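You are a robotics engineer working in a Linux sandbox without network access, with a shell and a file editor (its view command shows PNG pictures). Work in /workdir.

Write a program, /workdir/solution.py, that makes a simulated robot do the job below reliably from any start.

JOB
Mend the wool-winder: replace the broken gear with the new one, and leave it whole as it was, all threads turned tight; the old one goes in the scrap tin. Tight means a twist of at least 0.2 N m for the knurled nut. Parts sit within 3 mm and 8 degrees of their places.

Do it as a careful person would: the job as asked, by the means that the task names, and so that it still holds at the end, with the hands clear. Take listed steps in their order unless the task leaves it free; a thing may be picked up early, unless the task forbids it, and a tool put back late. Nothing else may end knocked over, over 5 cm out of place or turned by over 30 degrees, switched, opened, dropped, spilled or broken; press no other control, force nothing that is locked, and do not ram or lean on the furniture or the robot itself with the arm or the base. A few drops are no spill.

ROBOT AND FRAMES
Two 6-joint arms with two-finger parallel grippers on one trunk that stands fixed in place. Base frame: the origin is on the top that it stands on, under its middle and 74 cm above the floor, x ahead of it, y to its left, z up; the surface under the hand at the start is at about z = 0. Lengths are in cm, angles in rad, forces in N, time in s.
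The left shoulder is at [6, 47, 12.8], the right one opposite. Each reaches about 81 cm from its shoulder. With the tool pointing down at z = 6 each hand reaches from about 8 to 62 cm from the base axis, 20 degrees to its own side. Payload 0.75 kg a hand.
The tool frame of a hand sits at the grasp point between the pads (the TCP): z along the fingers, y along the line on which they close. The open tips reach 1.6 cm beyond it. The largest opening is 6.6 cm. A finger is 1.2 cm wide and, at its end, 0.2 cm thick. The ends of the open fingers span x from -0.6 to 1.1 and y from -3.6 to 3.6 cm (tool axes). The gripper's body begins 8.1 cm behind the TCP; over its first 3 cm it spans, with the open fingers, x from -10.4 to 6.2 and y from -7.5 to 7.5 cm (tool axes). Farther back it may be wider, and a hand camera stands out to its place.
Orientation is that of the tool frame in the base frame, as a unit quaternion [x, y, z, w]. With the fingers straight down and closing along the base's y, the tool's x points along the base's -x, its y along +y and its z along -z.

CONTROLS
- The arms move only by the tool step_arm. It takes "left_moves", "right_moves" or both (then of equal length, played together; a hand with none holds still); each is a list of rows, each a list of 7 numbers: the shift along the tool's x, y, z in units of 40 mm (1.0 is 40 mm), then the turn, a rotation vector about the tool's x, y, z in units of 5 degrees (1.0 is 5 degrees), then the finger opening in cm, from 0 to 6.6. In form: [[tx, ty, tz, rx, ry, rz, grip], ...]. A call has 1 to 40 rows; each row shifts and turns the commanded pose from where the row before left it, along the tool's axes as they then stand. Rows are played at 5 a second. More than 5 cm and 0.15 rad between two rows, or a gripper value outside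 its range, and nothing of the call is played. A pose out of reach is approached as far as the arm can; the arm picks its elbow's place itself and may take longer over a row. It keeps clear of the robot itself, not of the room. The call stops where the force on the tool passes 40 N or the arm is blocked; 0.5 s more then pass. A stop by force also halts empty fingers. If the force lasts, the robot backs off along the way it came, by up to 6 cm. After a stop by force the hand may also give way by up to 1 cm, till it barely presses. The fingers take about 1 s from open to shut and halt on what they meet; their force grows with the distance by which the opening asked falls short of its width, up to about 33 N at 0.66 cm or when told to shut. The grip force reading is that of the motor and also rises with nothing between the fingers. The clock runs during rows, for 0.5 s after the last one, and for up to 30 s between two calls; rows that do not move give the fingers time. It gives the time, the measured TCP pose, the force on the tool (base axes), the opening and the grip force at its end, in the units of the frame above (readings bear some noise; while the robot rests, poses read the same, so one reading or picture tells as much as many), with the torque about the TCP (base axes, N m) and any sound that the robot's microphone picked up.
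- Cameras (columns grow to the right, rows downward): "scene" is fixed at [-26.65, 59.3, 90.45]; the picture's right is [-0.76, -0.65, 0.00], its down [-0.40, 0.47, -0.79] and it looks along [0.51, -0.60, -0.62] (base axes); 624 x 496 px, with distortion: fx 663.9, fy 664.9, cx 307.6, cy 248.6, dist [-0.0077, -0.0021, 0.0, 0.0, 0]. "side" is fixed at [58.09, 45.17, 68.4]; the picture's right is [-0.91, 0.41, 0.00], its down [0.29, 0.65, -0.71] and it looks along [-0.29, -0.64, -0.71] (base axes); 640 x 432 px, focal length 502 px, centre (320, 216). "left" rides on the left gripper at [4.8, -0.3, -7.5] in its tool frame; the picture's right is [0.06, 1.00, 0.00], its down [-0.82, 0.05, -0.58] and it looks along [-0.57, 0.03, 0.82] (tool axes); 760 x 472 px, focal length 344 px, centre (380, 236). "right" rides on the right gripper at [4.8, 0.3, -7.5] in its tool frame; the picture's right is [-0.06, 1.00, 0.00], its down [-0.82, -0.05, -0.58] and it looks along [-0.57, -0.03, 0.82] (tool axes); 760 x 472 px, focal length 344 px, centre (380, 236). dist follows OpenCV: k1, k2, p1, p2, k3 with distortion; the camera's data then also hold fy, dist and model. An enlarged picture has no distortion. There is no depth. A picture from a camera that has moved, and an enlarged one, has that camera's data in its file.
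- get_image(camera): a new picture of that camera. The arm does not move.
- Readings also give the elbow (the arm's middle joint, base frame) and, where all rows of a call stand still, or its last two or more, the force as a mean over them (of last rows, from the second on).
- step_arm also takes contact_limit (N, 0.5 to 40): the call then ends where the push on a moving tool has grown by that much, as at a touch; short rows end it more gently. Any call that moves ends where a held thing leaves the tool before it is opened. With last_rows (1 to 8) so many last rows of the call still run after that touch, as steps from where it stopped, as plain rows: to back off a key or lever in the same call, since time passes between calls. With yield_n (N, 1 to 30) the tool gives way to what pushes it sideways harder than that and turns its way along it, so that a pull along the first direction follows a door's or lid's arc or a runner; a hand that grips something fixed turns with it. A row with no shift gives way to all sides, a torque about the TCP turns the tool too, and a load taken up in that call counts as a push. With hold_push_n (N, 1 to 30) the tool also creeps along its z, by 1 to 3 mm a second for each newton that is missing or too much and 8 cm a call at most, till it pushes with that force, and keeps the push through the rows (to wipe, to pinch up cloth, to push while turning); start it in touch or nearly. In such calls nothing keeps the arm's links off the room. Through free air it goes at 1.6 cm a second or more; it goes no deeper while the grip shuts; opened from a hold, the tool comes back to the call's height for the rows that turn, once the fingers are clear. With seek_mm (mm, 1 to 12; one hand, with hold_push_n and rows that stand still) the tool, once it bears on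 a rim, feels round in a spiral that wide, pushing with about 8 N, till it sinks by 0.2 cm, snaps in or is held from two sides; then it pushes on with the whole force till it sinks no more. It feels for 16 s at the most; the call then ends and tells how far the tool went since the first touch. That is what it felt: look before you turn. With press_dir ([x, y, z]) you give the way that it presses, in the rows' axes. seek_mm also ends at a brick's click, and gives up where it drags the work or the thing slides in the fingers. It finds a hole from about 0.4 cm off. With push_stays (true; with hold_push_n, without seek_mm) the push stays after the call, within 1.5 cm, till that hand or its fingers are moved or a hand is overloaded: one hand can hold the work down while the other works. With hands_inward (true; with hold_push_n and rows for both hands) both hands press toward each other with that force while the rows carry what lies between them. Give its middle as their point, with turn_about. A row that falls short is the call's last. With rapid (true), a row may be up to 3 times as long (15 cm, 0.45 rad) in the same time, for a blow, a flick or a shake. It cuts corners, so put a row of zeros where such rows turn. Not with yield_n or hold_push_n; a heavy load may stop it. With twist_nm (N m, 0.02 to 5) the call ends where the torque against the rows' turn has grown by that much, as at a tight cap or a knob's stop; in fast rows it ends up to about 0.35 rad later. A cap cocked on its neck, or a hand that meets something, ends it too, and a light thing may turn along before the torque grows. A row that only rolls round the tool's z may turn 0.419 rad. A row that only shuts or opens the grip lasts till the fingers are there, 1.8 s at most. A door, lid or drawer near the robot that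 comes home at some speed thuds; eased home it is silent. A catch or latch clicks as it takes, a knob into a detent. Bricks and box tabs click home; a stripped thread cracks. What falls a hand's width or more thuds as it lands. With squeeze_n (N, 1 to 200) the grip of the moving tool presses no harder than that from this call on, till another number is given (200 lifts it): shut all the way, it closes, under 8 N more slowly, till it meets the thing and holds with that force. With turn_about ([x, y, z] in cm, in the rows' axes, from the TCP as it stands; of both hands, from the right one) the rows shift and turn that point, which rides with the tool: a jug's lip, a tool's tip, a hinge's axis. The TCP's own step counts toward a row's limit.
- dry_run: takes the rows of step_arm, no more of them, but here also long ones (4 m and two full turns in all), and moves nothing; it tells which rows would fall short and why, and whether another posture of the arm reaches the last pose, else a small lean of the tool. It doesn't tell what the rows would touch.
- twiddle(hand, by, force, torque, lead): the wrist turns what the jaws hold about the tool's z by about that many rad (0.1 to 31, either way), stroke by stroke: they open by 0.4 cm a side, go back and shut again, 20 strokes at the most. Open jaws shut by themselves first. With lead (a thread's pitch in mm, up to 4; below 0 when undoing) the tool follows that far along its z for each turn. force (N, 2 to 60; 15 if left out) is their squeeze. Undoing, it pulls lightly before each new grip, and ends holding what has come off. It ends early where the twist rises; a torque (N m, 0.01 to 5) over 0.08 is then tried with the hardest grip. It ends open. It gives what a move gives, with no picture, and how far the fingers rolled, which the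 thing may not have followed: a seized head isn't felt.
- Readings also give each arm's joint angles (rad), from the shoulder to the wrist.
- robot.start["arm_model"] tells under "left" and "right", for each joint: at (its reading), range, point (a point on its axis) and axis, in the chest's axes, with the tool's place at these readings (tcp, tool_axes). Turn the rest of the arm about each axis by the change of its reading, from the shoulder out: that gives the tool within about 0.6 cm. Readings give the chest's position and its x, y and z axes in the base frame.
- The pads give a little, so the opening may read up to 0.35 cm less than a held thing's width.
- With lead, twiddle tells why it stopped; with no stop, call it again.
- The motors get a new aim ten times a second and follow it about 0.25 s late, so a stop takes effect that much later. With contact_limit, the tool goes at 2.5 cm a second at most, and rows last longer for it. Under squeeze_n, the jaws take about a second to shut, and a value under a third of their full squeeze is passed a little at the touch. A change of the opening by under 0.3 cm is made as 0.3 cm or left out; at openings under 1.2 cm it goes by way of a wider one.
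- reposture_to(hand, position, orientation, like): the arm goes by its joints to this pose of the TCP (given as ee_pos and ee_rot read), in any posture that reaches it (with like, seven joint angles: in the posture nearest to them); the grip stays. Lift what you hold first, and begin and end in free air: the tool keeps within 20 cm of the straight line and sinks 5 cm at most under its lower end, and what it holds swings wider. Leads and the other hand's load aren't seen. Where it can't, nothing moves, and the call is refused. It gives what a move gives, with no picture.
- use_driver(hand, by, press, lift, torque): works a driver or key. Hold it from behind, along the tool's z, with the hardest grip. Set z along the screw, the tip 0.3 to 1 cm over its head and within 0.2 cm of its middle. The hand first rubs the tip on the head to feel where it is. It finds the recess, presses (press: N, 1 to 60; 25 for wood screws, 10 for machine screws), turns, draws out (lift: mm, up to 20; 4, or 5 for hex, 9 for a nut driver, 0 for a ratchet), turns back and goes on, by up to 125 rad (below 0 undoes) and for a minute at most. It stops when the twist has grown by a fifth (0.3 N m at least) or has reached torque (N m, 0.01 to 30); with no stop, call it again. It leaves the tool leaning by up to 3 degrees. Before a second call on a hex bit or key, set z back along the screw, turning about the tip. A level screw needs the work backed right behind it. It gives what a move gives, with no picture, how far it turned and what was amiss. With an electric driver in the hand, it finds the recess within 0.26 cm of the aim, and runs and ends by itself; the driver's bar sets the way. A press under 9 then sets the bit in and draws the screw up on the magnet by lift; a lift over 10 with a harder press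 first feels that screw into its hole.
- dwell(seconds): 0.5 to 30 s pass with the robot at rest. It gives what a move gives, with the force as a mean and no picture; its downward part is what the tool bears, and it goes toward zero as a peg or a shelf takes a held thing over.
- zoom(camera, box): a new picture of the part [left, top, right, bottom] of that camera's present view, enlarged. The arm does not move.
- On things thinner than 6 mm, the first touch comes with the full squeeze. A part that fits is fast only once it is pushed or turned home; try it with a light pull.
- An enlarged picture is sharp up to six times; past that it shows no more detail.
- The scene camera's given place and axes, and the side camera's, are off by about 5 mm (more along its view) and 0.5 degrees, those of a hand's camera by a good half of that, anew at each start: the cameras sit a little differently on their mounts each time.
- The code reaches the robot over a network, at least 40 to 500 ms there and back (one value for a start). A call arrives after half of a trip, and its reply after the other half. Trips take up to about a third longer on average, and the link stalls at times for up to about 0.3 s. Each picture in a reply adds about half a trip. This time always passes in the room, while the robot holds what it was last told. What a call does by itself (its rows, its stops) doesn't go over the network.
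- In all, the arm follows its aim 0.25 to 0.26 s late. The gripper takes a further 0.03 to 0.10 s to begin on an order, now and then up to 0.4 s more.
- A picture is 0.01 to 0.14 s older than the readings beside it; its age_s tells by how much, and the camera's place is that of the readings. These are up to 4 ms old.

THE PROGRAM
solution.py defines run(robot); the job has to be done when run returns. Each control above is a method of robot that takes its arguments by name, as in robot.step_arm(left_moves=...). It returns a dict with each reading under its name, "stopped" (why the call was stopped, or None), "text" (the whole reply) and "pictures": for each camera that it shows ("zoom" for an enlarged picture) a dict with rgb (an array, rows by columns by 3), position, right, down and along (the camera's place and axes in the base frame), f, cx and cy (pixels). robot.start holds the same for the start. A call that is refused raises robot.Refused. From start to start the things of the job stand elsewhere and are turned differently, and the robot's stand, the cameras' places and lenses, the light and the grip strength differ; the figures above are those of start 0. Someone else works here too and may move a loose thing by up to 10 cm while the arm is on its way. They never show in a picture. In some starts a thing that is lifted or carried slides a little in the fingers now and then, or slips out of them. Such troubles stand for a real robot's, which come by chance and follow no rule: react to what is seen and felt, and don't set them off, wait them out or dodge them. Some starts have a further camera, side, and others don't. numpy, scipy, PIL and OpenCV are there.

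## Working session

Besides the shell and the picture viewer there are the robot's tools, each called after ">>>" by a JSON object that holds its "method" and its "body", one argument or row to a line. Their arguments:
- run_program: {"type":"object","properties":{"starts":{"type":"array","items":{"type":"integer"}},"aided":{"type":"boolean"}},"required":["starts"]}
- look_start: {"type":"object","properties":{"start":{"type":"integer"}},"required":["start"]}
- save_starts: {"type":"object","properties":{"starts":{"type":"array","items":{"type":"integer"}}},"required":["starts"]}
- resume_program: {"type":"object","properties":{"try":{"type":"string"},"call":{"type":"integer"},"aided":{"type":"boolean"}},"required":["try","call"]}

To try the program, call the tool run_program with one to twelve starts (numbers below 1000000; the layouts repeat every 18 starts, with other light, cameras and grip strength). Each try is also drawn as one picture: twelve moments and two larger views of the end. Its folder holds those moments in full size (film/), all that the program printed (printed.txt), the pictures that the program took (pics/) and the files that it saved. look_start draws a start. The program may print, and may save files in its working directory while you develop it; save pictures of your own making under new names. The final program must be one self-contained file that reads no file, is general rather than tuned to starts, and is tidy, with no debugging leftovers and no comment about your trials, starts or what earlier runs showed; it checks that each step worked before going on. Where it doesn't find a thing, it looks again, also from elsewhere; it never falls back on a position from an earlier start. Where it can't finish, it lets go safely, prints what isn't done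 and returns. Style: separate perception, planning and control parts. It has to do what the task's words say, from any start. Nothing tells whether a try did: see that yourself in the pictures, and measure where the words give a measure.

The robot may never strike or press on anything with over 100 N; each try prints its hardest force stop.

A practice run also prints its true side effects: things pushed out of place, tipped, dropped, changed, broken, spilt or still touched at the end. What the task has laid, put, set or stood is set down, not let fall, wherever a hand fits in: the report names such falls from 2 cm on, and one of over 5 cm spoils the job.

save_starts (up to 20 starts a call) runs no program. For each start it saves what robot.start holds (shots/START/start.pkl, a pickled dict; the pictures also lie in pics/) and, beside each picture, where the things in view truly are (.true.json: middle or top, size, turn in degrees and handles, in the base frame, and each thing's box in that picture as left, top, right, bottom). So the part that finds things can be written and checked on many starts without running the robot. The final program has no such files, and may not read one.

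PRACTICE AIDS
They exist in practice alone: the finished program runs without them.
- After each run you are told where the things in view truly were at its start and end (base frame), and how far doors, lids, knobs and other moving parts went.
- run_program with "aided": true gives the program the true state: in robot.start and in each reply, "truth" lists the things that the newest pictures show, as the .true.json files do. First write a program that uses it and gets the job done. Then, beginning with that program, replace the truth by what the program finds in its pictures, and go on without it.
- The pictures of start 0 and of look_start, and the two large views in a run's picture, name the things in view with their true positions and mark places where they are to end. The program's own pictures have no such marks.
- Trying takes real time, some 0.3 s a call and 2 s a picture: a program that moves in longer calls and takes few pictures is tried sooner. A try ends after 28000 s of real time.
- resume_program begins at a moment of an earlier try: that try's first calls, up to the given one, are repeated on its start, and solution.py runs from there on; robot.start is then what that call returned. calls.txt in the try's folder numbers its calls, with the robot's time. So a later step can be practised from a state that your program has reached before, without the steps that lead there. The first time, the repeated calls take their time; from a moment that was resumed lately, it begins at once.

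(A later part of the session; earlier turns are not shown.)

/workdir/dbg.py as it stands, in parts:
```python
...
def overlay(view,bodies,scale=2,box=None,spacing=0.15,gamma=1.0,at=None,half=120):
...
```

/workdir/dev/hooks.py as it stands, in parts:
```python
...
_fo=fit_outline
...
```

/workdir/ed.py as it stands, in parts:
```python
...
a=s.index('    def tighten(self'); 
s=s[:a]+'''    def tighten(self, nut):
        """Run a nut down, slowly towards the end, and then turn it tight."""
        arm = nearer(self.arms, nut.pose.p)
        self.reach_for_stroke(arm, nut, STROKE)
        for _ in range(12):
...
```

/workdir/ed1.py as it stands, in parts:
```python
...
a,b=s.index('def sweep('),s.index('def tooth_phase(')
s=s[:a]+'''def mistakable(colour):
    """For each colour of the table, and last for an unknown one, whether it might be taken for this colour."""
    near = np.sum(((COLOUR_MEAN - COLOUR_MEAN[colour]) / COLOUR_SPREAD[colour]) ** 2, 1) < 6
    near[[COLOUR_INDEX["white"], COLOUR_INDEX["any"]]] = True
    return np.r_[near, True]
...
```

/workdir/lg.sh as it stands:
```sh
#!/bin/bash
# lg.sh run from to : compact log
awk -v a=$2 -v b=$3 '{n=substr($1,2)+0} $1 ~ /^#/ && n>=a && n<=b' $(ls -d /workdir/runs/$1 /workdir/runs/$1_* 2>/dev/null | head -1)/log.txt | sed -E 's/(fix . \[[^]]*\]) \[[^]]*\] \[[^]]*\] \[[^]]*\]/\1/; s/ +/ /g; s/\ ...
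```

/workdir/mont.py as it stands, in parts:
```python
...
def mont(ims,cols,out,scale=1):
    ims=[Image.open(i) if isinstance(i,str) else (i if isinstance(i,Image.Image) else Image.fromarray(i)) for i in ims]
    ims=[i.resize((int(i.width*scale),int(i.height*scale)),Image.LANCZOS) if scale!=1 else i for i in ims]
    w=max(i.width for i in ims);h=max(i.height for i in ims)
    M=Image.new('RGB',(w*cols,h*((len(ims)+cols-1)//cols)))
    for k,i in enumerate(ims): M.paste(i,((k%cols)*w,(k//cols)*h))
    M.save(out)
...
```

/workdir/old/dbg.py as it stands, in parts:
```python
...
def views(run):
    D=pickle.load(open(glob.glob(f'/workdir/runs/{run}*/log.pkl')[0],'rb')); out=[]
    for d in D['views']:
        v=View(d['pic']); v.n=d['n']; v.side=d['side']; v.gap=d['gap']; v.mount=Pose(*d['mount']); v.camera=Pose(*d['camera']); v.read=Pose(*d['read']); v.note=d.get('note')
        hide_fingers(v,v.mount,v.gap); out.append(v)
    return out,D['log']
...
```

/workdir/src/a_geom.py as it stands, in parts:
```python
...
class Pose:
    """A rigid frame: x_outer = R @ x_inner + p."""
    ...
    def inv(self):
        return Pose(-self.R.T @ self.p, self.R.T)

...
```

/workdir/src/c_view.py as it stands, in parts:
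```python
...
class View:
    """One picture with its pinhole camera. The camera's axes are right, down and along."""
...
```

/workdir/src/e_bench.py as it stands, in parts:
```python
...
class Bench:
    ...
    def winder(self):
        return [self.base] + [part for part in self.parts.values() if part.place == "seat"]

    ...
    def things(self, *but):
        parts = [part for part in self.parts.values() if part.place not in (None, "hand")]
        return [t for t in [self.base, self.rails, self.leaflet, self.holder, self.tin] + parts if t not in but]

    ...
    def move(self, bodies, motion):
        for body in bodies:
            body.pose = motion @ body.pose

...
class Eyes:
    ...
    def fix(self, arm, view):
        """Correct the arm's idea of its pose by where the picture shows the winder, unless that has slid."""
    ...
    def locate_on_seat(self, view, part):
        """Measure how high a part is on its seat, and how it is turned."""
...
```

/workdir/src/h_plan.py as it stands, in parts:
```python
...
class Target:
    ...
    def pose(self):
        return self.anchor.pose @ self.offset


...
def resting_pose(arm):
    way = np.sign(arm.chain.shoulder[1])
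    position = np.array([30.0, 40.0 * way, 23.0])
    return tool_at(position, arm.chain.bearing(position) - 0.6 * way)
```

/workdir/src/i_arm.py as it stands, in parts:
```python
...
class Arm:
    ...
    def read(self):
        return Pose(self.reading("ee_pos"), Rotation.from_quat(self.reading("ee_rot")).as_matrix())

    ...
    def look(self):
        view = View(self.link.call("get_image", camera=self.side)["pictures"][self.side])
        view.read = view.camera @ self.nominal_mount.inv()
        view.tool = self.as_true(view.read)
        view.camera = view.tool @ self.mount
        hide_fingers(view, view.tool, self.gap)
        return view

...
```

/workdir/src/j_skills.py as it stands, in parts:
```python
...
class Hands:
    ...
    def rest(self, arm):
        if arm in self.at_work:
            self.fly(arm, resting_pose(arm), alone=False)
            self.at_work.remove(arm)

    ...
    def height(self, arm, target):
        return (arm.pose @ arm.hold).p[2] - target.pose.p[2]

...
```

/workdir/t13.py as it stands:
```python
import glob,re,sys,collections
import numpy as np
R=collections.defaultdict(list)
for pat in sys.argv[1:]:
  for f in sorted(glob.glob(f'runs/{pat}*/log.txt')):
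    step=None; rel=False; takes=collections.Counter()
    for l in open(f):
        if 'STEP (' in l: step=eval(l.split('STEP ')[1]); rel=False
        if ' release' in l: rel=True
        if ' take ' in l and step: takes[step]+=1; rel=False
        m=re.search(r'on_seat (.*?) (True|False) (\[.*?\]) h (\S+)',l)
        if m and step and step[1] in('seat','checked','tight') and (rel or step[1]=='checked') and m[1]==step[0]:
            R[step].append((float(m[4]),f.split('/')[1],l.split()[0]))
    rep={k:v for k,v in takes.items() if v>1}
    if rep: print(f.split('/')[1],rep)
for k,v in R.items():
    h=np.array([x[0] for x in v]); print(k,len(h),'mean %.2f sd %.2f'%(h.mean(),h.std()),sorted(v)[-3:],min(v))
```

>>> {"method": "run_program", "body": {
  "starts": [202,213],
  "aided": true
}}

```text
start 202: the program ran to its end; ended at 1273 s after 1151 calls; force stops 0; side effects: none; picture: runs/045_start202/film.png
truly, at the start (base frame, cm): winder base middle [29.0, -11.8, 3.5], turned -99.0 degrees; large gear middle [30.1, -4.8, 5.3], turned -99.0 degrees; small gear middle [28.5, -15.0, 5.3], turned -99.0 degrees; new gear middle [28.7, -30.8, 1.5], turned -91.0 degrees; bridge plate middle [29.0, -11.9, 4.6], turned -99.0 degrees; yarn guide middle [27.2, -24.0, 7.3], turned -99.0 degrees; winding cone middle [28.5, -15.0, 11.2], turned -99.0 degrees; knurled nut middle [30.8, 0.0, 5.6], turned -99.0 degrees; knurled nut middle [27.8, -19.8, 5.6], turned -99.0 degrees; push-on crank middle [30.4, -2.8, 8.5], turned -99.0 degrees; push-on turntable middle [28.5, -15.0, 8.7], turned -99.0 degrees; broken gear middle [29.3, -10.8, 3.3], turned -87.0 degrees; scrap tin top [47.0, 13.9, 1.3], turned -91.0 degrees; scrap tin middle [47.0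, 13.9, 2.3], turned -91.0 degrees; winder board middle [46.1, -8.6, 1.7], turned -91.0 degrees; winder leaflet middle [62.0, -8.9, 14.2], turned -91.0 degrees
truly, at the end (base frame, cm): winder base middle [28.8, -11.6, 3.5], turned -99.0 degrees; large gear middle [29.9, -4.7, 5.3], turned -99.0 degrees; small gear middle [28.2, -14.8, 5.3], turned -98.0 degrees; new gear middle [29.0, -10.6, 3.3], turned -65.0 degrees; bridge plate middle [28.8, -11.8, 4.6], turned -99.0 degrees; yarn guide middle [26.9, -23.8, 7.3], turned -99.0 degrees; winding cone middle [28.2, -14.8, 11.2], turned -98.0 degrees; knurled nut middle [30.7, 0.2, 5.6], turned -38.0 degrees; knurled nut middle [27.5, -19.6, 5.6], turned -69.0 degrees; push-on crank middle [30.2, -2.7, 8.5], turned -99.0 degrees; push-on turntable middle [28.2, -14.8, 8.7], turned 82.0 degrees; broken gear middle [47.1, 13.8, 1.9], turned -69.0 degrees; scrap tin top [47.0, 13.9, 1.3], turned -91.0 degrees; small t-shirt middle [31.1, 43.9, 3.2], its own corners (two of the hem, then the upper outer ends) [[23.2, 43.5, 0.1], [30.4, 44.3, 0.1], [36.0, 34.1, 0.1], [25.6, 51.6, 0.1]], the middle of its top edge [39.5, 41.7, 0.5], 20% lying open; salon towel middle [29.1, -62.4, 3.1], its own corners [[23.9, -51.5, 0.3], [31.6, -63.4, 0.3], [25.6, -72.9, 0.3], [33.1, -54.4, 1.2]], 18% lying open; folded t-shirt middle [59.9, 50.5, 3.7], turned -89.0 degrees
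Trouble: a thing has been moved.
The crank's nut is tight, at 0.39 N m.
The guide's nut is tight, at 0.40 N m.
finished
calls 1151 recoveries 1

start 213: the program ran to its end; ended at 1458 s after 1021 calls; force stops 0; side effects: none; picture: runs/045_start213/film.png
truly, at the start (base frame, cm): winder base middle [23.1, 0.0, 3.5], turned -92.0 degrees; large gear middle [23.3, 7.1, 5.3], turned -92.0 degrees; small gear middle [23.0, -3.2, 5.3], turned -92.0 degrees; new gear middle [36.5, 2.0, 1.5], turned -175.0 degrees; bridge plate middle [23.1, -0.1, 4.6], turned -92.0 degrees; yarn guide middle [22.7, -12.3, 7.3], turned -92.0 degrees; winding cone middle [23.0, -3.2, 11.2], turned -92.0 degrees; knurled nut middle [23.5, 11.9, 5.6], turned -92.0 degrees; knurled nut middle [22.8, -8.1, 5.6], turned -92.0 degrees; push-on crank middle [23.4, 9.1, 8.5], turned -92.0 degrees; push-on turntable middle [23.0, -3.2, 8.7], turned -92.0 degrees; broken gear middle [23.2, 1.0, 3.3], turned -81.0 degrees; scrap tin top [42.2, 24.8, 1.3], turned -90.0 degrees; scrap tin middle [42.2, 24.8, 2.3], turned -90.0 degrees; winder board middle [41.8, 2.3, 1.7], turned -90.0 degrees; winder leaflet middle [57.7, 2.4, 14.2], turned -90.0 degrees
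truly, at the end (base frame, cm): winder base middle [23.1, 0.3, 3.5], turned -92.0 degrees; large gear middle [23.4, 7.4, 5.3], turned -92.0 degrees; small gear middle [23.0, -2.9, 5.3], turned -93.0 degrees; new gear middle [23.2, 1.3, 3.3], turned 166.0 degrees; bridge plate middle [23.2, 0.2, 4.6], turned -92.0 degrees; yarn guide middle [22.8, -12.0, 7.3], turned -93.0 degrees; winding cone middle [23.1, -2.9, 11.2], turned -93.0 degrees; knurled nut middle [23.5, 12.3, 5.6], turned -37.0 degrees; knurled nut middle [22.9, -7.8, 5.6], turned -31.0 degrees; push-on crank middle [23.5, 9.4, 8.5], turned -92.0 degrees; push-on turntable middle [23.0, -2.9, 8.7], turned -91.0 degrees; broken gear middle [42.7, 24.9, 1.9], turned -22.0 degrees; scrap tin top [42.5, 25.0, 1.3], turned -90.0 degrees; small t-shirt middle [31.1, 53.9, 3.2], its own corners (two of the hem, then the upper outer ends) [[23.2, 53.5, 0.1], [30.4, 54.3, 0.1], [36.0, 44.1, 0.1], [25.6, 61.6, 0.1]], the middle of its top edge [39.5, 51.7, 0.5], 20% lying open; salon towel middle [29.1, -52.4, 3.1], its own corners [[23.9, -41.5, 0.3], [31.6, -53.4, 0.3], [25.6, -62.9, 0.3], [33.1, -44.4, 1.2]], 18% lying open; scrap tin middle [42.5, 25.0, 2.3], turned -90.0 degrees
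Trouble: the crank has been moved.
Trouble: the turntable has been moved.
Trouble: the turntable has been moved.
Trouble: the turntable has been moved.
The crank's nut is tight, at 0.39 N m.
The guide's nut is tight, at 0.34 N m.
Trouble: the turntable has been moved.
finished
calls 1021 recoveries 5
```

```bash
cd /workdir && python3 t13.py 045; grep -E "on_seat (guide|cone) " runs/045_start202/log.txt | tail -8 | cut -c1-170; python3 t12.py 045_start213 | cut -c1-170
```

```text
045_start202 {('broken gear', 'tin'): 3}
045_start213 {('bridge', 'seat'): 2}
('new gear', 'seat') 2 mean 0.06 sd 0.00 [(0.05, '045_start202', '#598'), (0.06, '045_start213', '#532')] (0.05, '045_start202', '#598')
('bridge', 'seat') 2 mean 0.01 sd 0.02 [(-0.01, '045_start213', '#581'), (0.03, '045_start202', '#644')] (-0.01, '045_start213', '#581')
("crank's nut", 'seat') 2 mean 0.60 sd 0.05 [(0.55, '045_start202', '#687'), (0.65, '045_start213', '#618')] (0.55, '045_start202', '#687')
("guide's nut", 'seat') 2 mean 0.64 sd 0.02 [(0.62, '045_start202', '#770'), (0.65, '045_start213', '#670')] (0.62, '045_start202', '#770')
('guide', 'seat') 2 mean 0.15 sd 0.07 [(0.09, '045_start202', '#978'), (0.22, '045_start213', '#853')] (0.09, '045_start202', '#978')
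('crank', 'seat') 2 mean 0.07 sd 0.06 [(0.01, '045_start213', '#919'), (0.12, '045_start202', '#1034')] (0.01, '045_start213', '#919')
('turntable', 'seat') 2 mean 0.06 sd 0.00 [(0.05, '045_start202', '#1083'), (0.06, '045_start213', '#973')] (0.05, '045_start202', '#1083')
('cone', 'seat') 2 mean 0.03 sd 0.03 [(0.0, '045_start213', '#1016'), (0.06, '045_start202', '#1146')] (0.0, '045_start213', '#1016')
('guide', 'checked') 2 mean 0.20 sd 0.04 [(0.16, '045_start202', '#1148'), (0.23, '045_start213', '#1018')] (0.16, '045_start202', '#1148')
('cone', 'checked') 2 mean 0.02 sd 0.00 [(0.02, '045_start202', '#1150'), (0.02, '045_start213', '#1020')] (0.02, '045_start202', '#1150')
#24    on_seat cone True [1.00/172] h -0.01 est-true [-0.06 -0.   -0.03] true_in_W [ 3.24  0.   11.2 ] yaw -0/-0 tilt 0/0
#49    on_seat guide True [1.00/62] h 0.02 est-true [-0.02 -0.11  0.02] true_in_W [12.33  0.11  7.3 ] yaw 0/-0 tilt 0/0
#53    on_seat guide True [1.00/65] h 0.03 est-true [-0.01 -0.12  0.03] true_in_W [12.33  0.11  7.3 ] yaw 0/-0 tilt 0/0
#57    on_seat guide True [1.00/67] h 0.02 est-true [-0.01 -0.12  0.02] true_in_W [12.33  0.11  7.3 ] yaw 0/-0 tilt 0/0
#978    on_seat guide True [0.98/61] h 0.09 est-true [0.   0.04 0.09] true_in_W [12.25 -0.    7.3 ] yaw -0/-0 tilt 0/0
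#1146    on_seat cone True [1.00/172] h 0.06 est-true [-0.11 -0.07  0.05] true_in_W [ 3.25 -0.07 11.2 ] yaw -0/1 tilt 0/0
#1148    on_seat guide True [0.96/66] h 0.16 est-true [-0.05 -0.13  0.16] true_in_W [12.35  0.11  7.3 ] yaw -0/0 tilt 0/0
#1150    on_seat cone True [1.00/172] h 0.02 est-true [-0.11 -0.05  0.  ] true_in_W [ 3.25 -0.07 11.2 ] yaw -0/1 tilt 0/0
213scene 52  | co 0.92/90 there 0.92/90 d0.7 T0.4
213scene 70  | co 0.75/132 there 0.86/149 d0.8 T0.4
213scene 93  | co 0.76/139 there 0.84/152 d0.7 T0.4
213scene 133  | co 0.00/0 there 0.31/52 d11.7 T0.4
213side 133  | co 0.76/138 there 0.76/138 d1.0 T0.4
213scene 150  | co 0.75/137 there 0.89/160 d0.8 T0.4 | tu 0.32/22 there 0.45/22 d1.4 T0.4
213side 150  | co 0.76/139 there 0.77/140 d1.0 T0.4 | tu 0.52/51 there 0.77/69 d1.8 T0.4
213scene 190  | co 0.83/105 there 0.86/111 d0.8 T0.4 | tu 0.45/53 there 0.45/53 d1.1 T0.4
213side 190  | co 0.76/138 there 0.77/140 d1.0 T0.4 | tu 0.85/47 there 0.86/48 d1.8 T0.4
213scene 208  | co 0.74/135 there 0.87/157 d0.8 T0.4 | tu 0.66/75 there 0.84/94 d0.7 T0.4 | cr 0.60/31 there 0.08/7 d10.9 T0.4
213scene 261  | co 0.86/49 there 0.88/59 d1.3 T0.4 | tu 0.30/37 there 0.43/51 d1.0 T0.4 | cr 0.03/7 there 0.49/11 d10.5 T0.4
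213side 261  | co 0.78/142 there 0.79/143 d1.0 T0.4 | tu 0.14/9 there 0.77/27 d1.7 T0.4 | cr 0.90/114 there 0.92/116 d1.1 T0.4
213scene 285  | co 0.53/23 there 0.46/32 d5.3 T0.4 | tu 0.30/37 there 0.40/48 d1.1 T0.4 | cr 0.06/12 there 0.01/2 d10.3 T0.4
213side 285  | co 0.78/141 there 0.79/143 d1.0 T0.4 | tu 0.08/6 there 0.12/18 d12.0 T0.4 | cr 0.89/87 there 0.89/87 d1.1 T0.4
213scene 302  | co 0.74/135 there 0.87/157 d0.8 T0.4 | tu 0.07/12 there 0.50/57 d6.7 T0.4 | cr 0.82/103 there 0.88/108 d0.5 T0.4
213side 302  | co 0.76/139 there 0.78/142 d1.0 T0.4 | tu 0.59/70 there 0.93/106 d1.4 T0.4 | cr 0.90/114 there 0.90/114 d1.1 T0.4
213scene 359  | co 0.70/85 there 0.83/99 d0.8 T0.4 | tu 0.06/11 there 0.47/55 d6.7 T0.4 | cr 0.85/106 there 0.87/107 d0.5 T0.4
213side 359  | co 0.45/85 there 0.47/88 d1.0 T0.4 | tu 0.59/70 there 0.92/105 d1.4 T0.4 | cr 0.00/0 there 0.34/28 d14.8 T0.4
213scene 376  | co 0.71/54 there 0.86/65 d1.0 T0.4 | tu 0.07/12 there 0.49/58 d6.7 T0.4 | cr 0.88/109 there 0.89/111 d0.5 T0.4
213side 376  | co 0.47/89 there 0.50/93 d1.0 T0.4 | tu 0.60/71 there 0.92/105 d1.4 T0.4 | cr 0.00/0 there 0.36/29 d14.8 T0.4
213scene 392  | co 0.75/137 there 0.90/163 d0.8 T0.4 | tu 0.05/10 there 0.19/25 d5.7 T0.4 | cr 0.83/104 there 0.87/108 d0.5 T0.4
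213side 392  | co 0.00/0 there 0.10/21 d10.4 T0.4 | tu 0.59/70 there 0.89/102 d1.4 T0.4 | cr 0.90/114 there 0.91/115 d1.1 T0.4
213scene 417  | co 0.00/0 there 0.27/36 d11.2 T0.4 | tu 0.05/10 there 0.52/59 d6.7 T0.4 | cr 0.88/109 there 0.89/111 d0.5 T0.4
213side 417  | co 0.41/78 there 0.34/65 d4.9 T0.4 | tu 0.68/68 there 0.90/90 d1.4 T0.4 | cr 0.00/0 there 0.68/17 d14.5 T0.4
213scene 433  | co 0.78/141 there 0.87/158 d0.8 T0.4 | tu 0.08/13 there 0.45/53 d6.7 T0.4 | cr 0.84/105 there 0.86/106 d0.5 T0.4
213side 433  | co 0.76/139 there 0.77/140 d1.0 T0.4 | tu 0.60/71 there 0.92/105 d1.4 T0.4 | cr 0.91/115 there 0.92/116 d1.1 T0.4
213scene 462  | co 0.00/0 there 0.31/52 d11.8 T0.4 | tu 0.21/28 there 0.20/27 d1.0 T0.4 | cr 0.66/84 there 0.66/84 d0.6 T0.4
213side 462  | co 0.78/141 there 0.78/141 d1.0 T0.4 | tu 0.63/52 there 0.87/71 d1.4 T0.4 | cr 0.00/0 there 0.42/29 d16.5 T0.4
213scene 466  | co 0.76/139 there 0.87/158 d0.8 T0.4 | tu 0.65/74 there 0.69/78 d1.0 T0.4 | cr 0.22/32 there 0.41/53 d1.9 T0.4
213side 466  | co 0.78/141 there 0.78/142 d1.0 T0.4 | tu 0.60/71 there 0.89/102 d1.4 T0.4 | cr 0.90/114 there 0.92/116 d1.1 T0.4
213scene 485  | co 0.77/140 there 0.86/155 d0.8 T0.4 | tu 0.65/74 there 0.68/77 d1.1 T0.4 | cr 0.37/50 there 0.52/65 d1.5 T0.4
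213side 485  | co 0.79/143 there 0.78/142 d1.0 T0.4 | tu 0.59/70 there 0.87/100 d1.4 T0.4 | cr 0.86/109 there 0.89/112 d1.1 T0.4
213scene 504  | co 0.68/90 there 0.81/106 d0.8 T0.4 | tu 0.36/44 there 0.41/49 d0.8 T0.4 | cr 0.11/18 there 0.66/85 d6.5 T6.1
213scene 505  | co 0.64/85 there 0.82/108 d0.8 T0.4 | tu 0.37/45 there 0.41/49 d0.9 T0.4 | cr 0.65/82 there 0.67/87 d0.1 T0.8
213side 505  | co 0.79/144 there 0.81/147 d1.0 T0.4 | tu 0.60/71 there 0.93/106 d1.4 T0.4 | cr 0.00/0 there 0.06/10 d14.8 T0.8
213scene 534  | co 0.74/134 there 0.79/144 d0.8 T0.4 | tu 0.13/19 there 0.66/75 d6.5 T0.4 | cr 0.92/113 there 0.92/113 d0.1 T0.8
213scene 535  | co 0.75/136 there 0.89/160 d0.8 T0.4 | tu 0.61/69 there 0.63/72 d0.1 T6.9 | cr 0.92/113 there 0.92/113 d0.1 T0.8
213scene 548  | co 0.75/137 there 0.89/160 d0.8 T0.4 | tu 0.62/70 there 0.65/74 d0.1 T6.9 | cr 0.93/114 there 0.93/114 d0.1 T0.8
213scene 583  | co 0.73/133 there 0.86/155 d0.8 T0.4 | tu 0.65/73 there 0.66/75 d0.1 T6.9 | cr 0.92/113 there 0.92/113 d0.1 T0.8
213scene 600  | co 0.78/141 there 0.87/158 d0.8 T0.4 | tu 0.39/47 there 0.77/87 d6.5 T6.9 | cr 0.00/0 there 0.11/9 d16.0 T0.8
213scene 601  | co 0.76/139 there 0.86/155 d0.8 T0.4 | tu 0.73/82 there 0.79/89 d0.3 T1.3 | cr 0.00/0 there 0.10/8 d16.0 T0.8
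213side 601  | co 0.77/140 there 0.78/141 d1.0 T0.4 | tu 0.29/37 there 0.83/95 d2.3 T1.3 | cr 0.25/37 there 0.85/110 d1.6 T0.8
213scene 620  | co 0.75/136 there 0.88/159 d0.8 T0.4 | tu 0.07/12 there 0.57/66 d6.6 T1.3 | cr 0.93/114 there 0.93/114 d0.1 T0.8
213side 620  | co 0.75/136 there 0.75/137 d1.0 T0.4 | tu 0.35/44 there 0.89/102 d2.3 T1.3 | cr 0.27/39 there 0.84/107 d1.6 T0.8
213scene 635  | co 0.75/136 there 0.90/162 d0.8 T0.4 | tu 0.09/14 there 0.67/76 d6.6 T1.3 | cr 0.92/113 there 0.92/113 d0.1 T0.8
213scene 636  | co 0.75/136 there 0.90/163 d0.8 T0.4 | tu 0.61/69 there 0.57/64 d0.2 T6.9 | cr 0.92/113 there 0.93/114 d0.1 T0.8
213scene 672  | co 0.77/140 there 0.87/158 d0.8 T0.4 | tu 0.62/70 there 0.56/62 d0.3 T6.9 | cr 0.92/113 there 0.92/113 d0.1 T0.8
213scene 739  | co 0.76/138 there 0.85/153 d0.8 T0.4 | tu 0.59/68 there 0.57/66 d0.1 T6.9 | cr 0.92/113 there 0.92/113 d0.1 T0.8
213scene 810  | co 0.89/72 there 0.89/71 d0.7 T0.4 | tu 0.59/68 there 0.59/68 d0.1 T6.9 | cr 0.92/113 there 0.92/113 d0.1 T0.8
213scene 829  | co 0.75/136 there 0.82/149 d0.8 T0.4 | tu 0.58/67 there 0.52/61 d0.0 T6.9 | cr 0.91/112 there 0.91/112 d0.1 T0.8
213scene 855  | co 0.77/140 there 0.81/147 d0.7 T0.4 | tu 0.60/69 there 0.57/66 d0.1 T6.9 | cr 0.90/111 there 0.90/111 d0.1 T0.8
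213scene 875  | co 0.75/137 there 0.89/161 d0.8 T0.4 | tu 0.38/46 there 0.77/87 d6.5 T6.9
213scene 876  | co 0.75/136 there 0.87/158 d0.8 T0.4 | tu 0.71/80 there 0.71/80 d0.1 T0.9
213scene 920  | co 0.00/0 there 0.24/25 d11.3 T0.4 | tu 0.43/51 there 0.43/51 d0.3 T1.0
213side 920  | co 0.77/140 there 0.78/141 d1.0 T0.4 | tu 0.17/12 there 0.83/50 d2.2 T1.0
213scene 935  | co 0.78/141 there 0.87/158 d0.8 T0.4
213scene 975  | co 0.77/140 there 0.87/157 d0.8 T0.4
```

```bash
cd /workdir && cat src/d_fingers.py | sed -n 1,60p; grep -n "def look" -A32 src/i_arm.py; cat runs/044_start202/pics/1268_right.json; echo; sed -n 1195,1232p runs/044_start202/calls.txt
```

```text
class Finger:
    """The outline of one finger in the tool's frame; way is the side of the tool's y that it is on."""

    colour, edges = "black", True

    def __init__(self, gap, way):
        def point(x, y, z):
            return np.array([x, way * (gap / 2 + y), z])

        self.way = way
        self.ridge = point(0.874, 0.242, 1.6), point(1.804, 2.216, -3.0)
        self.end = point(0.874, 0.0, 1.6), point(-0.094, 0.0, 1.6)
        self.heel = point(-0.094, 0.0, 1.6), point(-2.136, 0.567, -4.0)
        self.rest = [point(-3.2, 0.86, -7.0), point(0.0, 9.0, -7.0), point(3.07, 9.0, -5.0), point(3.07, 1.6, -5.0),
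                     point(1.804, 2.216, -3.0)]

    def skin(self):
        """The corners of the patch that the finger hides from the hand's camera."""
        return np.array([self.ridge[0], self.end[0], self.heel[0], *self.rest])

    def outline(self, eye, spacing, creases):
        points, out = [], []
        for (a, b), first, last, count, way in ((self.ridge, 0.05, 0.6, 30, (1, self.way, 0)),
                                                (self.end, 0.2, 0.85, 10, (0, -self.way, 0)),
                                                (self.heel, 0.04, 0.85, 36, (0, -self.way, 0))):
            line = a + np.outer(np.linspace(first, last, count), b - a)
            normal = unit(np.cross(b - a, line - eye))
            points.append(line)
            out.append(normal * np.sign(normal @ way)[:, None])
        return np.vstack(points), np.vstack(out)

    def hit(self, eye, rays):
        return np.full(len(rays), np.inf)


def find_mount(view, nominal, gap):
    """Where the camera truly sits in the tool's frame, from the outline of the open fingers."""
    view.camera = nominal
    fingers, slack = [Body([Finger(gap, -1), Finger(gap, 1)])], (0.3, 0.2, 0.45, 0.004, 0.004, 0.004)
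    fits = [fit_outline(view, fingers, [], slack, nominal.p, (reach, 16, 10, 6, 3, 2), behind="any")
            for reach in (30, 18, 45)]
    best = max(fits, key=lambda fit: fit.share)
    return best.motion.inv() @ nominal, best.share


def hide_fingers(view, tool, gap):
    mask = np.zeros(view.hidden.shape, np.uint8)
    for way in (-1, 1):
        cv2.fillPoly(mask, [np.round(view.pixels(tool(Finger(gap, way).skin()))).astype(np.int32)], 1)
    view.hidden = cv2.dilate(mask, np.ones((9, 9), np.uint8)) > 0


114:    def look(self):
115-        view = View(self.link.call("get_image", camera=self.side)["pictures"][self.side])
116-        view.read = view.camera @ self.nominal_mount.inv()
117-        view.tool = self.as_true(view.read)
118-        view.camera = view.tool @ self.mount
119-        hide_fingers(view, view.tool, self.gap)
120-        return view
121-
122-    def calibrate_mount(self):
123-        view = View(self.link.call("get_image", camera=self.side)["pictures"][self.side])
124-        self.mount, share = find_mount(view, self.nominal_mount, self.gap)
125-        return share > 0.6
126-
127-    def doubt(self):
128-        """How far the hand may be from where it is thought to be."""
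129-        if self.fixed_at is None:
130-            return 2.0
131-        change = difference(self.read(), self.fixed_at)
132-        return min(0.15 + 0.02 * np.linalg.norm(change[:3]) + 0.1 * np.linalg.norm(change[3:]), 0.6)
133-
134-    def correct(self, view, motion, sure):
135-        """Take note that a picture was taken from a pose that differs by motion from the one believed."""
136-        view.camera, view.tool = motion @ view.camera, motion @ view.tool
137-        self.misreading.learn(view.read, difference(view.tool, view.read), sure)
138-        self.fixed_at = view.read
139-        if self.load:
140-            self.load.pose = view.screens[-1].pose = view.tool @ self.hold
141-
142-    def play(self, rows, end, **options):
143-        """Play rows that bring the commanded pose to end. Tells whether they were stopped by the twist."""
144-        for first in range(0, len(rows), 40):
145-            reply = self.link.call("step_arm", **{self.side + "_moves": rows[first:first + 40]}, **options)
146-            if reply["stopped"] or "out of reach" in reply["text"]:
{"position": [28.35, -19.58, 24.86], "right": [-0.9793, 0.2012, -0.0214], "down": [0.1562, 0.8188, 0.5525], "along": [0.1287, 0.5377, -0.8332], "f": 343.6, "cx": 380.0, "cy": 236.0, "age_s": 0.099}
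1195 1293.4 s get_image
1196 1295.1 s step_arm
1197 1295.2 s get_image
1198 1296.5 s step_arm
1199 1297.5 s step_arm
1200 1298.3 s step_arm
1201 1298.4 s get_image
1202 1299.7 s step_arm
1203 1300.5 s step_arm
1204 1301.3 s step_arm
1205 1301.4 s get_image
1206 1302.5 s step_arm
1207 1303.3 s step_arm
1208 1304.1 s step_arm
1209 1304.9 s step_arm
1210 1305.7 s step_arm
1211 1306.6 s step_arm
1212 1307.4 s step_arm
1213 1308.2 s step_arm
1214 1309.0 s step_arm
1215 1309.8 s step_arm
1216 1310.6 s step_arm
1217 1310.7 s get_image
1218 1312.0 s step_arm
1219 1313.9 s step_arm
1220 1315.3 s step_arm
1221 1316.5 s step_arm
1222 1316.6 s get_image
1223 1318.2 s step_arm
1224 1319.4 s step_arm
1225 1321.2 s step_arm
1226 1321.3 s get_image
1227 1324.1 s step_arm
1228 1324.3 s get_image
1229 1325.8 s step_arm
1230 1326.6 s step_arm
1231 1326.8 s get_image
1232 1328.1 s step_arm
```

View /workdir/runs/044_start202/pics/1268_right.png

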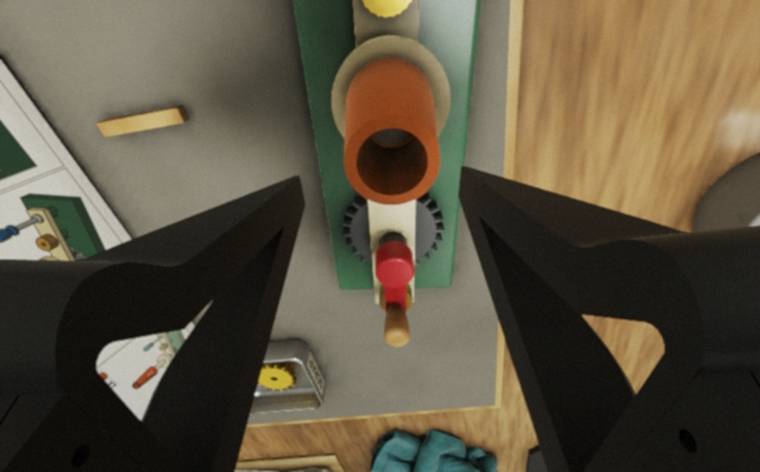

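```bash
cd /workdir && ls runs/045_start202 | grep state; cat > t14.py <<'E'
exec(open('/workdir/dbg.py').read())
for _f in ['/workdir/src/z_job.py']: exec(open(_f).read())
class FL:
    readings={}; sounds=[]
    def call(s,name,camera=None):
        return {'pictures':{camera:s.pic}}
link=FL()
def load(path):
    class U(pickle.Unpickler):
        def persistent_load(self,k): return link if k=='@link' else globals()[k]
    return U(open(path,'rb')).load()
def feed(arm,d,n,gap):
    j=json.load(open(f'{d}/pics/{n}_{arm.side}.json')); link.pic=dict(j,rgb=np.array(Image.open(f'{d}/pics/{n}_{arm.side}.png').convert('RGB')))
    r=View(link.pic).camera@arm.nominal_mount.inv()
    link.readings.update({arm.side+'_ee_pos':r.p,arm.side+'_ee_rot':Rotation.from_matrix(r.R).as_quat(),arm.side+'_finger_gap':gap})
FITS=[]; _fo=fit_outline
def fit_outline(*a,**k):
    f=_fo(*a,**k); FITS.append(f); return f
def q():
    s=' '.join('%.2f/%d'%(f.share,f.count) for f in FITS[:8]); FITS.clear(); return s
if __name__=='__main__':
    job=load('runs/045_start202/state_1146.pkl'); b=job.bench; L,arm=job.arms; E=job.eyes
    r=resting_pose(L); link.readings.update(left_ee_pos=r.p,left_ee_rot=Rotation.from_matrix(r.R).as_quat(),left_finger_gap=6.6)
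    b.move(b.winder(),Pose([.1,-.3,0])); ims=[]
    for n,gap,name in ((1268,4.83,'cone'),(1272,6.6,'guide'),(1274,3.9,'guide'),(1277,3.9,'guide'),(1281,3.9,'guide'),(1328,3,'guide'),(1330,3,'guide'),(1393,3,'guide'),(1440,3,'guide'),(1492,3,'guide'),(1494,6.6,'cone')):
        feed(arm,'runs/044_start202',n,gap); v=E.look(arm); E.fix(arm,v); a=q(); ok=E.locate_on_seat(v,b.parts[name]); print(n,name,a,'|',ok,q(),'h %.2f'%b.height(b.parts[name]),b.base.pose.p)
        if n in (1268,1272,1328,1393): ims.append(overlay(v,b.things(),1))
    mont(ims,2,'/tmp/a.png')
E
python3 t14.py; grep -n "def opening" -A6 src/h_plan.py
```

```text
state_100.pkl
state_1034.pkl
state_1083.pkl
state_1146.pkl
state_1148.pkl
state_1150.pkl
state_14.pkl
state_158.pkl
state_215.pkl
state_325.pkl
state_429.pkl
state_46.pkl
state_465.pkl
state_511.pkl
state_551.pkl
state_598.pkl
state_644.pkl
state_687.pkl
state_770.pkl
state_841.pkl
state_928.pkl
state_978.pkl
1268 cone 0.89/711 0.88/591 0.95/122 | True 1.00/172 h 0.07 [ 29.32 -12.49   0.  ]
1272 guide 0.91/527 0.90/438 0.95/88 | True 1.00/72 h 0.05 [ 29.32 -12.49   0.  ]
1274 guide 0.93/712 0.92/612 0.92/97 | True 0.98/64 h 0.07 [ 29.32 -12.49   0.  ]
1277 guide 0.92/698 0.92/601 0.94/103 | True 1.00/64 h 0.04 [ 29.32 -12.49   0.  ]
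1281 guide 0.87/553 0.86/454 0.90/97 | True 0.92/60 h 0.00 [ 29.32 -12.49   0.  ]
1328 guide 0.90/647 0.90/547 0.94/104 | True 1.00/65 h -0.01 [ 29.32 -12.49   0.  ]
1330 guide 0.95/715 0.95/609 0.96/108 | True 1.00/63 h -0.01 [ 29.32 -12.49   0.  ]
1393 guide 0.92/671 0.92/561 0.93/110 | True 1.00/65 h 0.01 [ 29.32 -12.49   0.  ]
1440 guide 0.92/665 0.92/565 0.94/105 | True 1.00/63 h 0.02 [ 29.32 -12.49   0.  ]
1492 guide 0.92/665 0.92/555 0.93/109 | True 0.98/63 h 0.02 [ 29.32 -12.49   0.  ]
1494 cone 0.91/817 0.90/656 0.96/159 | True 1.00/172 h 0.00 [ 29.32 -12.49   0.  ]
21:    def opening(self, place=None):
22-        """How far the fingers open to take the part, or to leave it at a place."""
23-        return min(OPEN, self.width + {None: 1.8 if self.regular else 1.2, "tin": 0.5}.get(place, 1.3))
24-
25-    def way_out(self, tool):
26-        return UP if self.regular else -tool.R[:, 2]
27-
```

```bash
cd /workdir && ./lg.sh 045_start202 1083 1150 200 | grep -E "load|fix|take" ; cat > t15.py <<'E'
__name__='x'
exec(open('/workdir/t14.py').read())
job=load('runs/045_start202/state_1083.pkl'); b=job.bench; L,arm=job.arms; E=job.eyes
r=resting_pose(L); link.readings.update(left_ee_pos=r.p,left_ee_rot=Rotation.from_matrix(r.R).as_quat(),left_finger_gap=6.6)
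b.move(b.winder(),Pose([.1,-.3,0])); ims=[]
V=[d for d in pickle.load(open('runs/045_start202/views.pkl','rb')) if d['load']=='cone'][-1]
cone=b.parts['cone']; arm.load=cone; cone.place='hand'; arm.hold=arm.first_hold=Pose(*V['first_hold'])
for n in (1241,1243,1247,1251,1263):
    feed(arm,'runs/044_start202',n,3.45); v=E.look(arm); a=q(); E.fix(arm,v); print(n,a,'|',q(),b.base.pose.p,b.base.pose.inv()(cone.pose.p),arm.misreading.rest[:3],np.degrees(arm.misreading.rest[3:]))
    ims.append(overlay(v,b.things()+[cone],1))
arm.load=None; cone.place='seat'
for n,gap,name in ((1268,4.83,'cone'),(1272,6.6,'guide')):
    feed(arm,'runs/044_start202',n,gap); v=E.look(arm); E.fix(arm,v); a=q(); ok=E.locate_on_seat(v,b.parts[name]); print(n,name,a,'|',ok,q(),'h %.2f'%b.height(b.parts[name]),b.base.pose.p)
mont(ims,2,'/tmp/a.png')
E
python3 t15.py
```

```text
#1083 fix r [0.89/527 0.87/379 0.93/144] 
#1083 take cone from board right pitch 0 -> seat [28.75 -15.35 7.7 ] 
#1103 load [1.00/122] hold [0.23 -0.01 5. ] d [-0.02 -0.01 -0.19] gap 3.6
#1105 load [1.00/122] hold [0.21 0.01 5.01] d [-0.04 -0. -0.18] gap 3.6
#1105 fix r [0.90/241 0.90/219 0.78/21] est-true [-0.14 -0.08 -0.13] true_in_W [3.3 0.24 16.4 ] yaw -0/0 tilt 1/1 
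#1107 load [1.00/122] hold [0.22 0.01 5.01] d [-0.03 0. -0.18] gap 3.6
#1107 fix r [0.91/294 0.92/260 0.88/35] est-true [-0.13 -0.08 -0.03] true_in_W [3.3 0.24 14.7 ] yaw -0/1 tilt 0/1 
#1114 load [0.99/121] hold [0.22 0.01 5.01] d [-0.03 0. -0.18] gap 3.6
#1114 fix r [0.90/317 0.91/277 0.85/39] est-true [-0.17 -0.1 -0.17] true_in_W [3.42 0.16 14.7 ] yaw -0/0 tilt 0/0 
#1121 load [0.99/121] hold [0.22 0.01 5.01] d [-0.03 0. -0.18] gap 3.6
#1121 fix r [0.91/297 0.91/262 0.90/37] est-true [-0.19 -0. -0.12] true_in_W [3.32 0.14 14.7 ] yaw -0/0 tilt 1/0 
#1127 load [0.99/121] hold [0.22 0.01 5.01] d [-0.03 -0. -0.18] gap 3.6
#1127 fix r [0.90/316 0.91/277 0.89/40] est-true [-0.17 -0.02 -0.09] true_in_W [3.34 0.04 14.6 ] yaw 0/1 tilt 1/1 
#1130 load [0.99/121] hold [0.21 0.01 5. ] d [-0.03 -0. -0.19] gap 3.6
#1130 fix r [0.84/338 0.92/361 0.92/318 0.84/42] est-true [-0.37 -0.01 -0.06] true_in_W [3.55 -0.02 13.8 ] yaw 0/1 tilt 2/1 
#1140 load [0.66/81 1.00/119] hold [-0.1 -0.03 4.97] d [-0. 0. 0.] gap 3.6
#1140 fix r [0.80/398 0.80/401 0.80/333 0.75/58] est-true [-0.3 -0.04 -0.06] true_in_W [3.88 -0.17 11.3 ] yaw -0/1 tilt 4/5 
#1146 fix r [0.79/689 0.79/686 0.79/570 0.80/116] 
#1148 fix r [0.96/604 0.97/514 0.95/88] 
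#1150 fix r [0.94/867 0.94/710 0.94/159] 
1241 0.99/119 | 0.95/244 0.96/222 0.81/21 [ 29.32 -12.49   0.  ] [ 3.24  0.38 13.17] [-0.01  0.01 -0.09] [-0.01 -0.22 -0.55]
1243 1.00/120 | 0.94/302 0.93/264 0.95/37 [ 29.32 -12.49   0.  ] [ 3.21  0.11 11.13] [-0.01  0.03 -0.05] [ 0.01 -0.24 -0.51]
1247 0.98/118 | 0.92/321 0.92/281 0.89/40 [ 29.32 -12.49   0.  ] [ 3.26  0.03 10.99] [ 0.01  0.02 -0.06] [-0.04 -0.25 -0.53]
1251 0.99/119 | 0.89/332 0.91/294 0.88/43 [ 29.32 -12.49   0.  ] [ 3.2   0.12 10.16] [-0.03  0.05 -0.06] [-0.05 -0.36 -0.59]
1263 0.85/104 | 0.90/323 0.89/281 0.85/39 [ 29.32 -12.49   0.  ] [3.04 0.11 7.88] [-0.07 -0.05 -0.04] [ 0.05 -0.67 -0.7 ]
1268 cone 0.90/713 0.92/616 0.95/114 | True 0.99/171 h 0.20 [ 29.32 -12.49   0.  ]
1272 guide 0.92/541 0.96/469 0.92/86 | True 1.00/71 h 0.24 [ 29.32 -12.49   0.  ]
```

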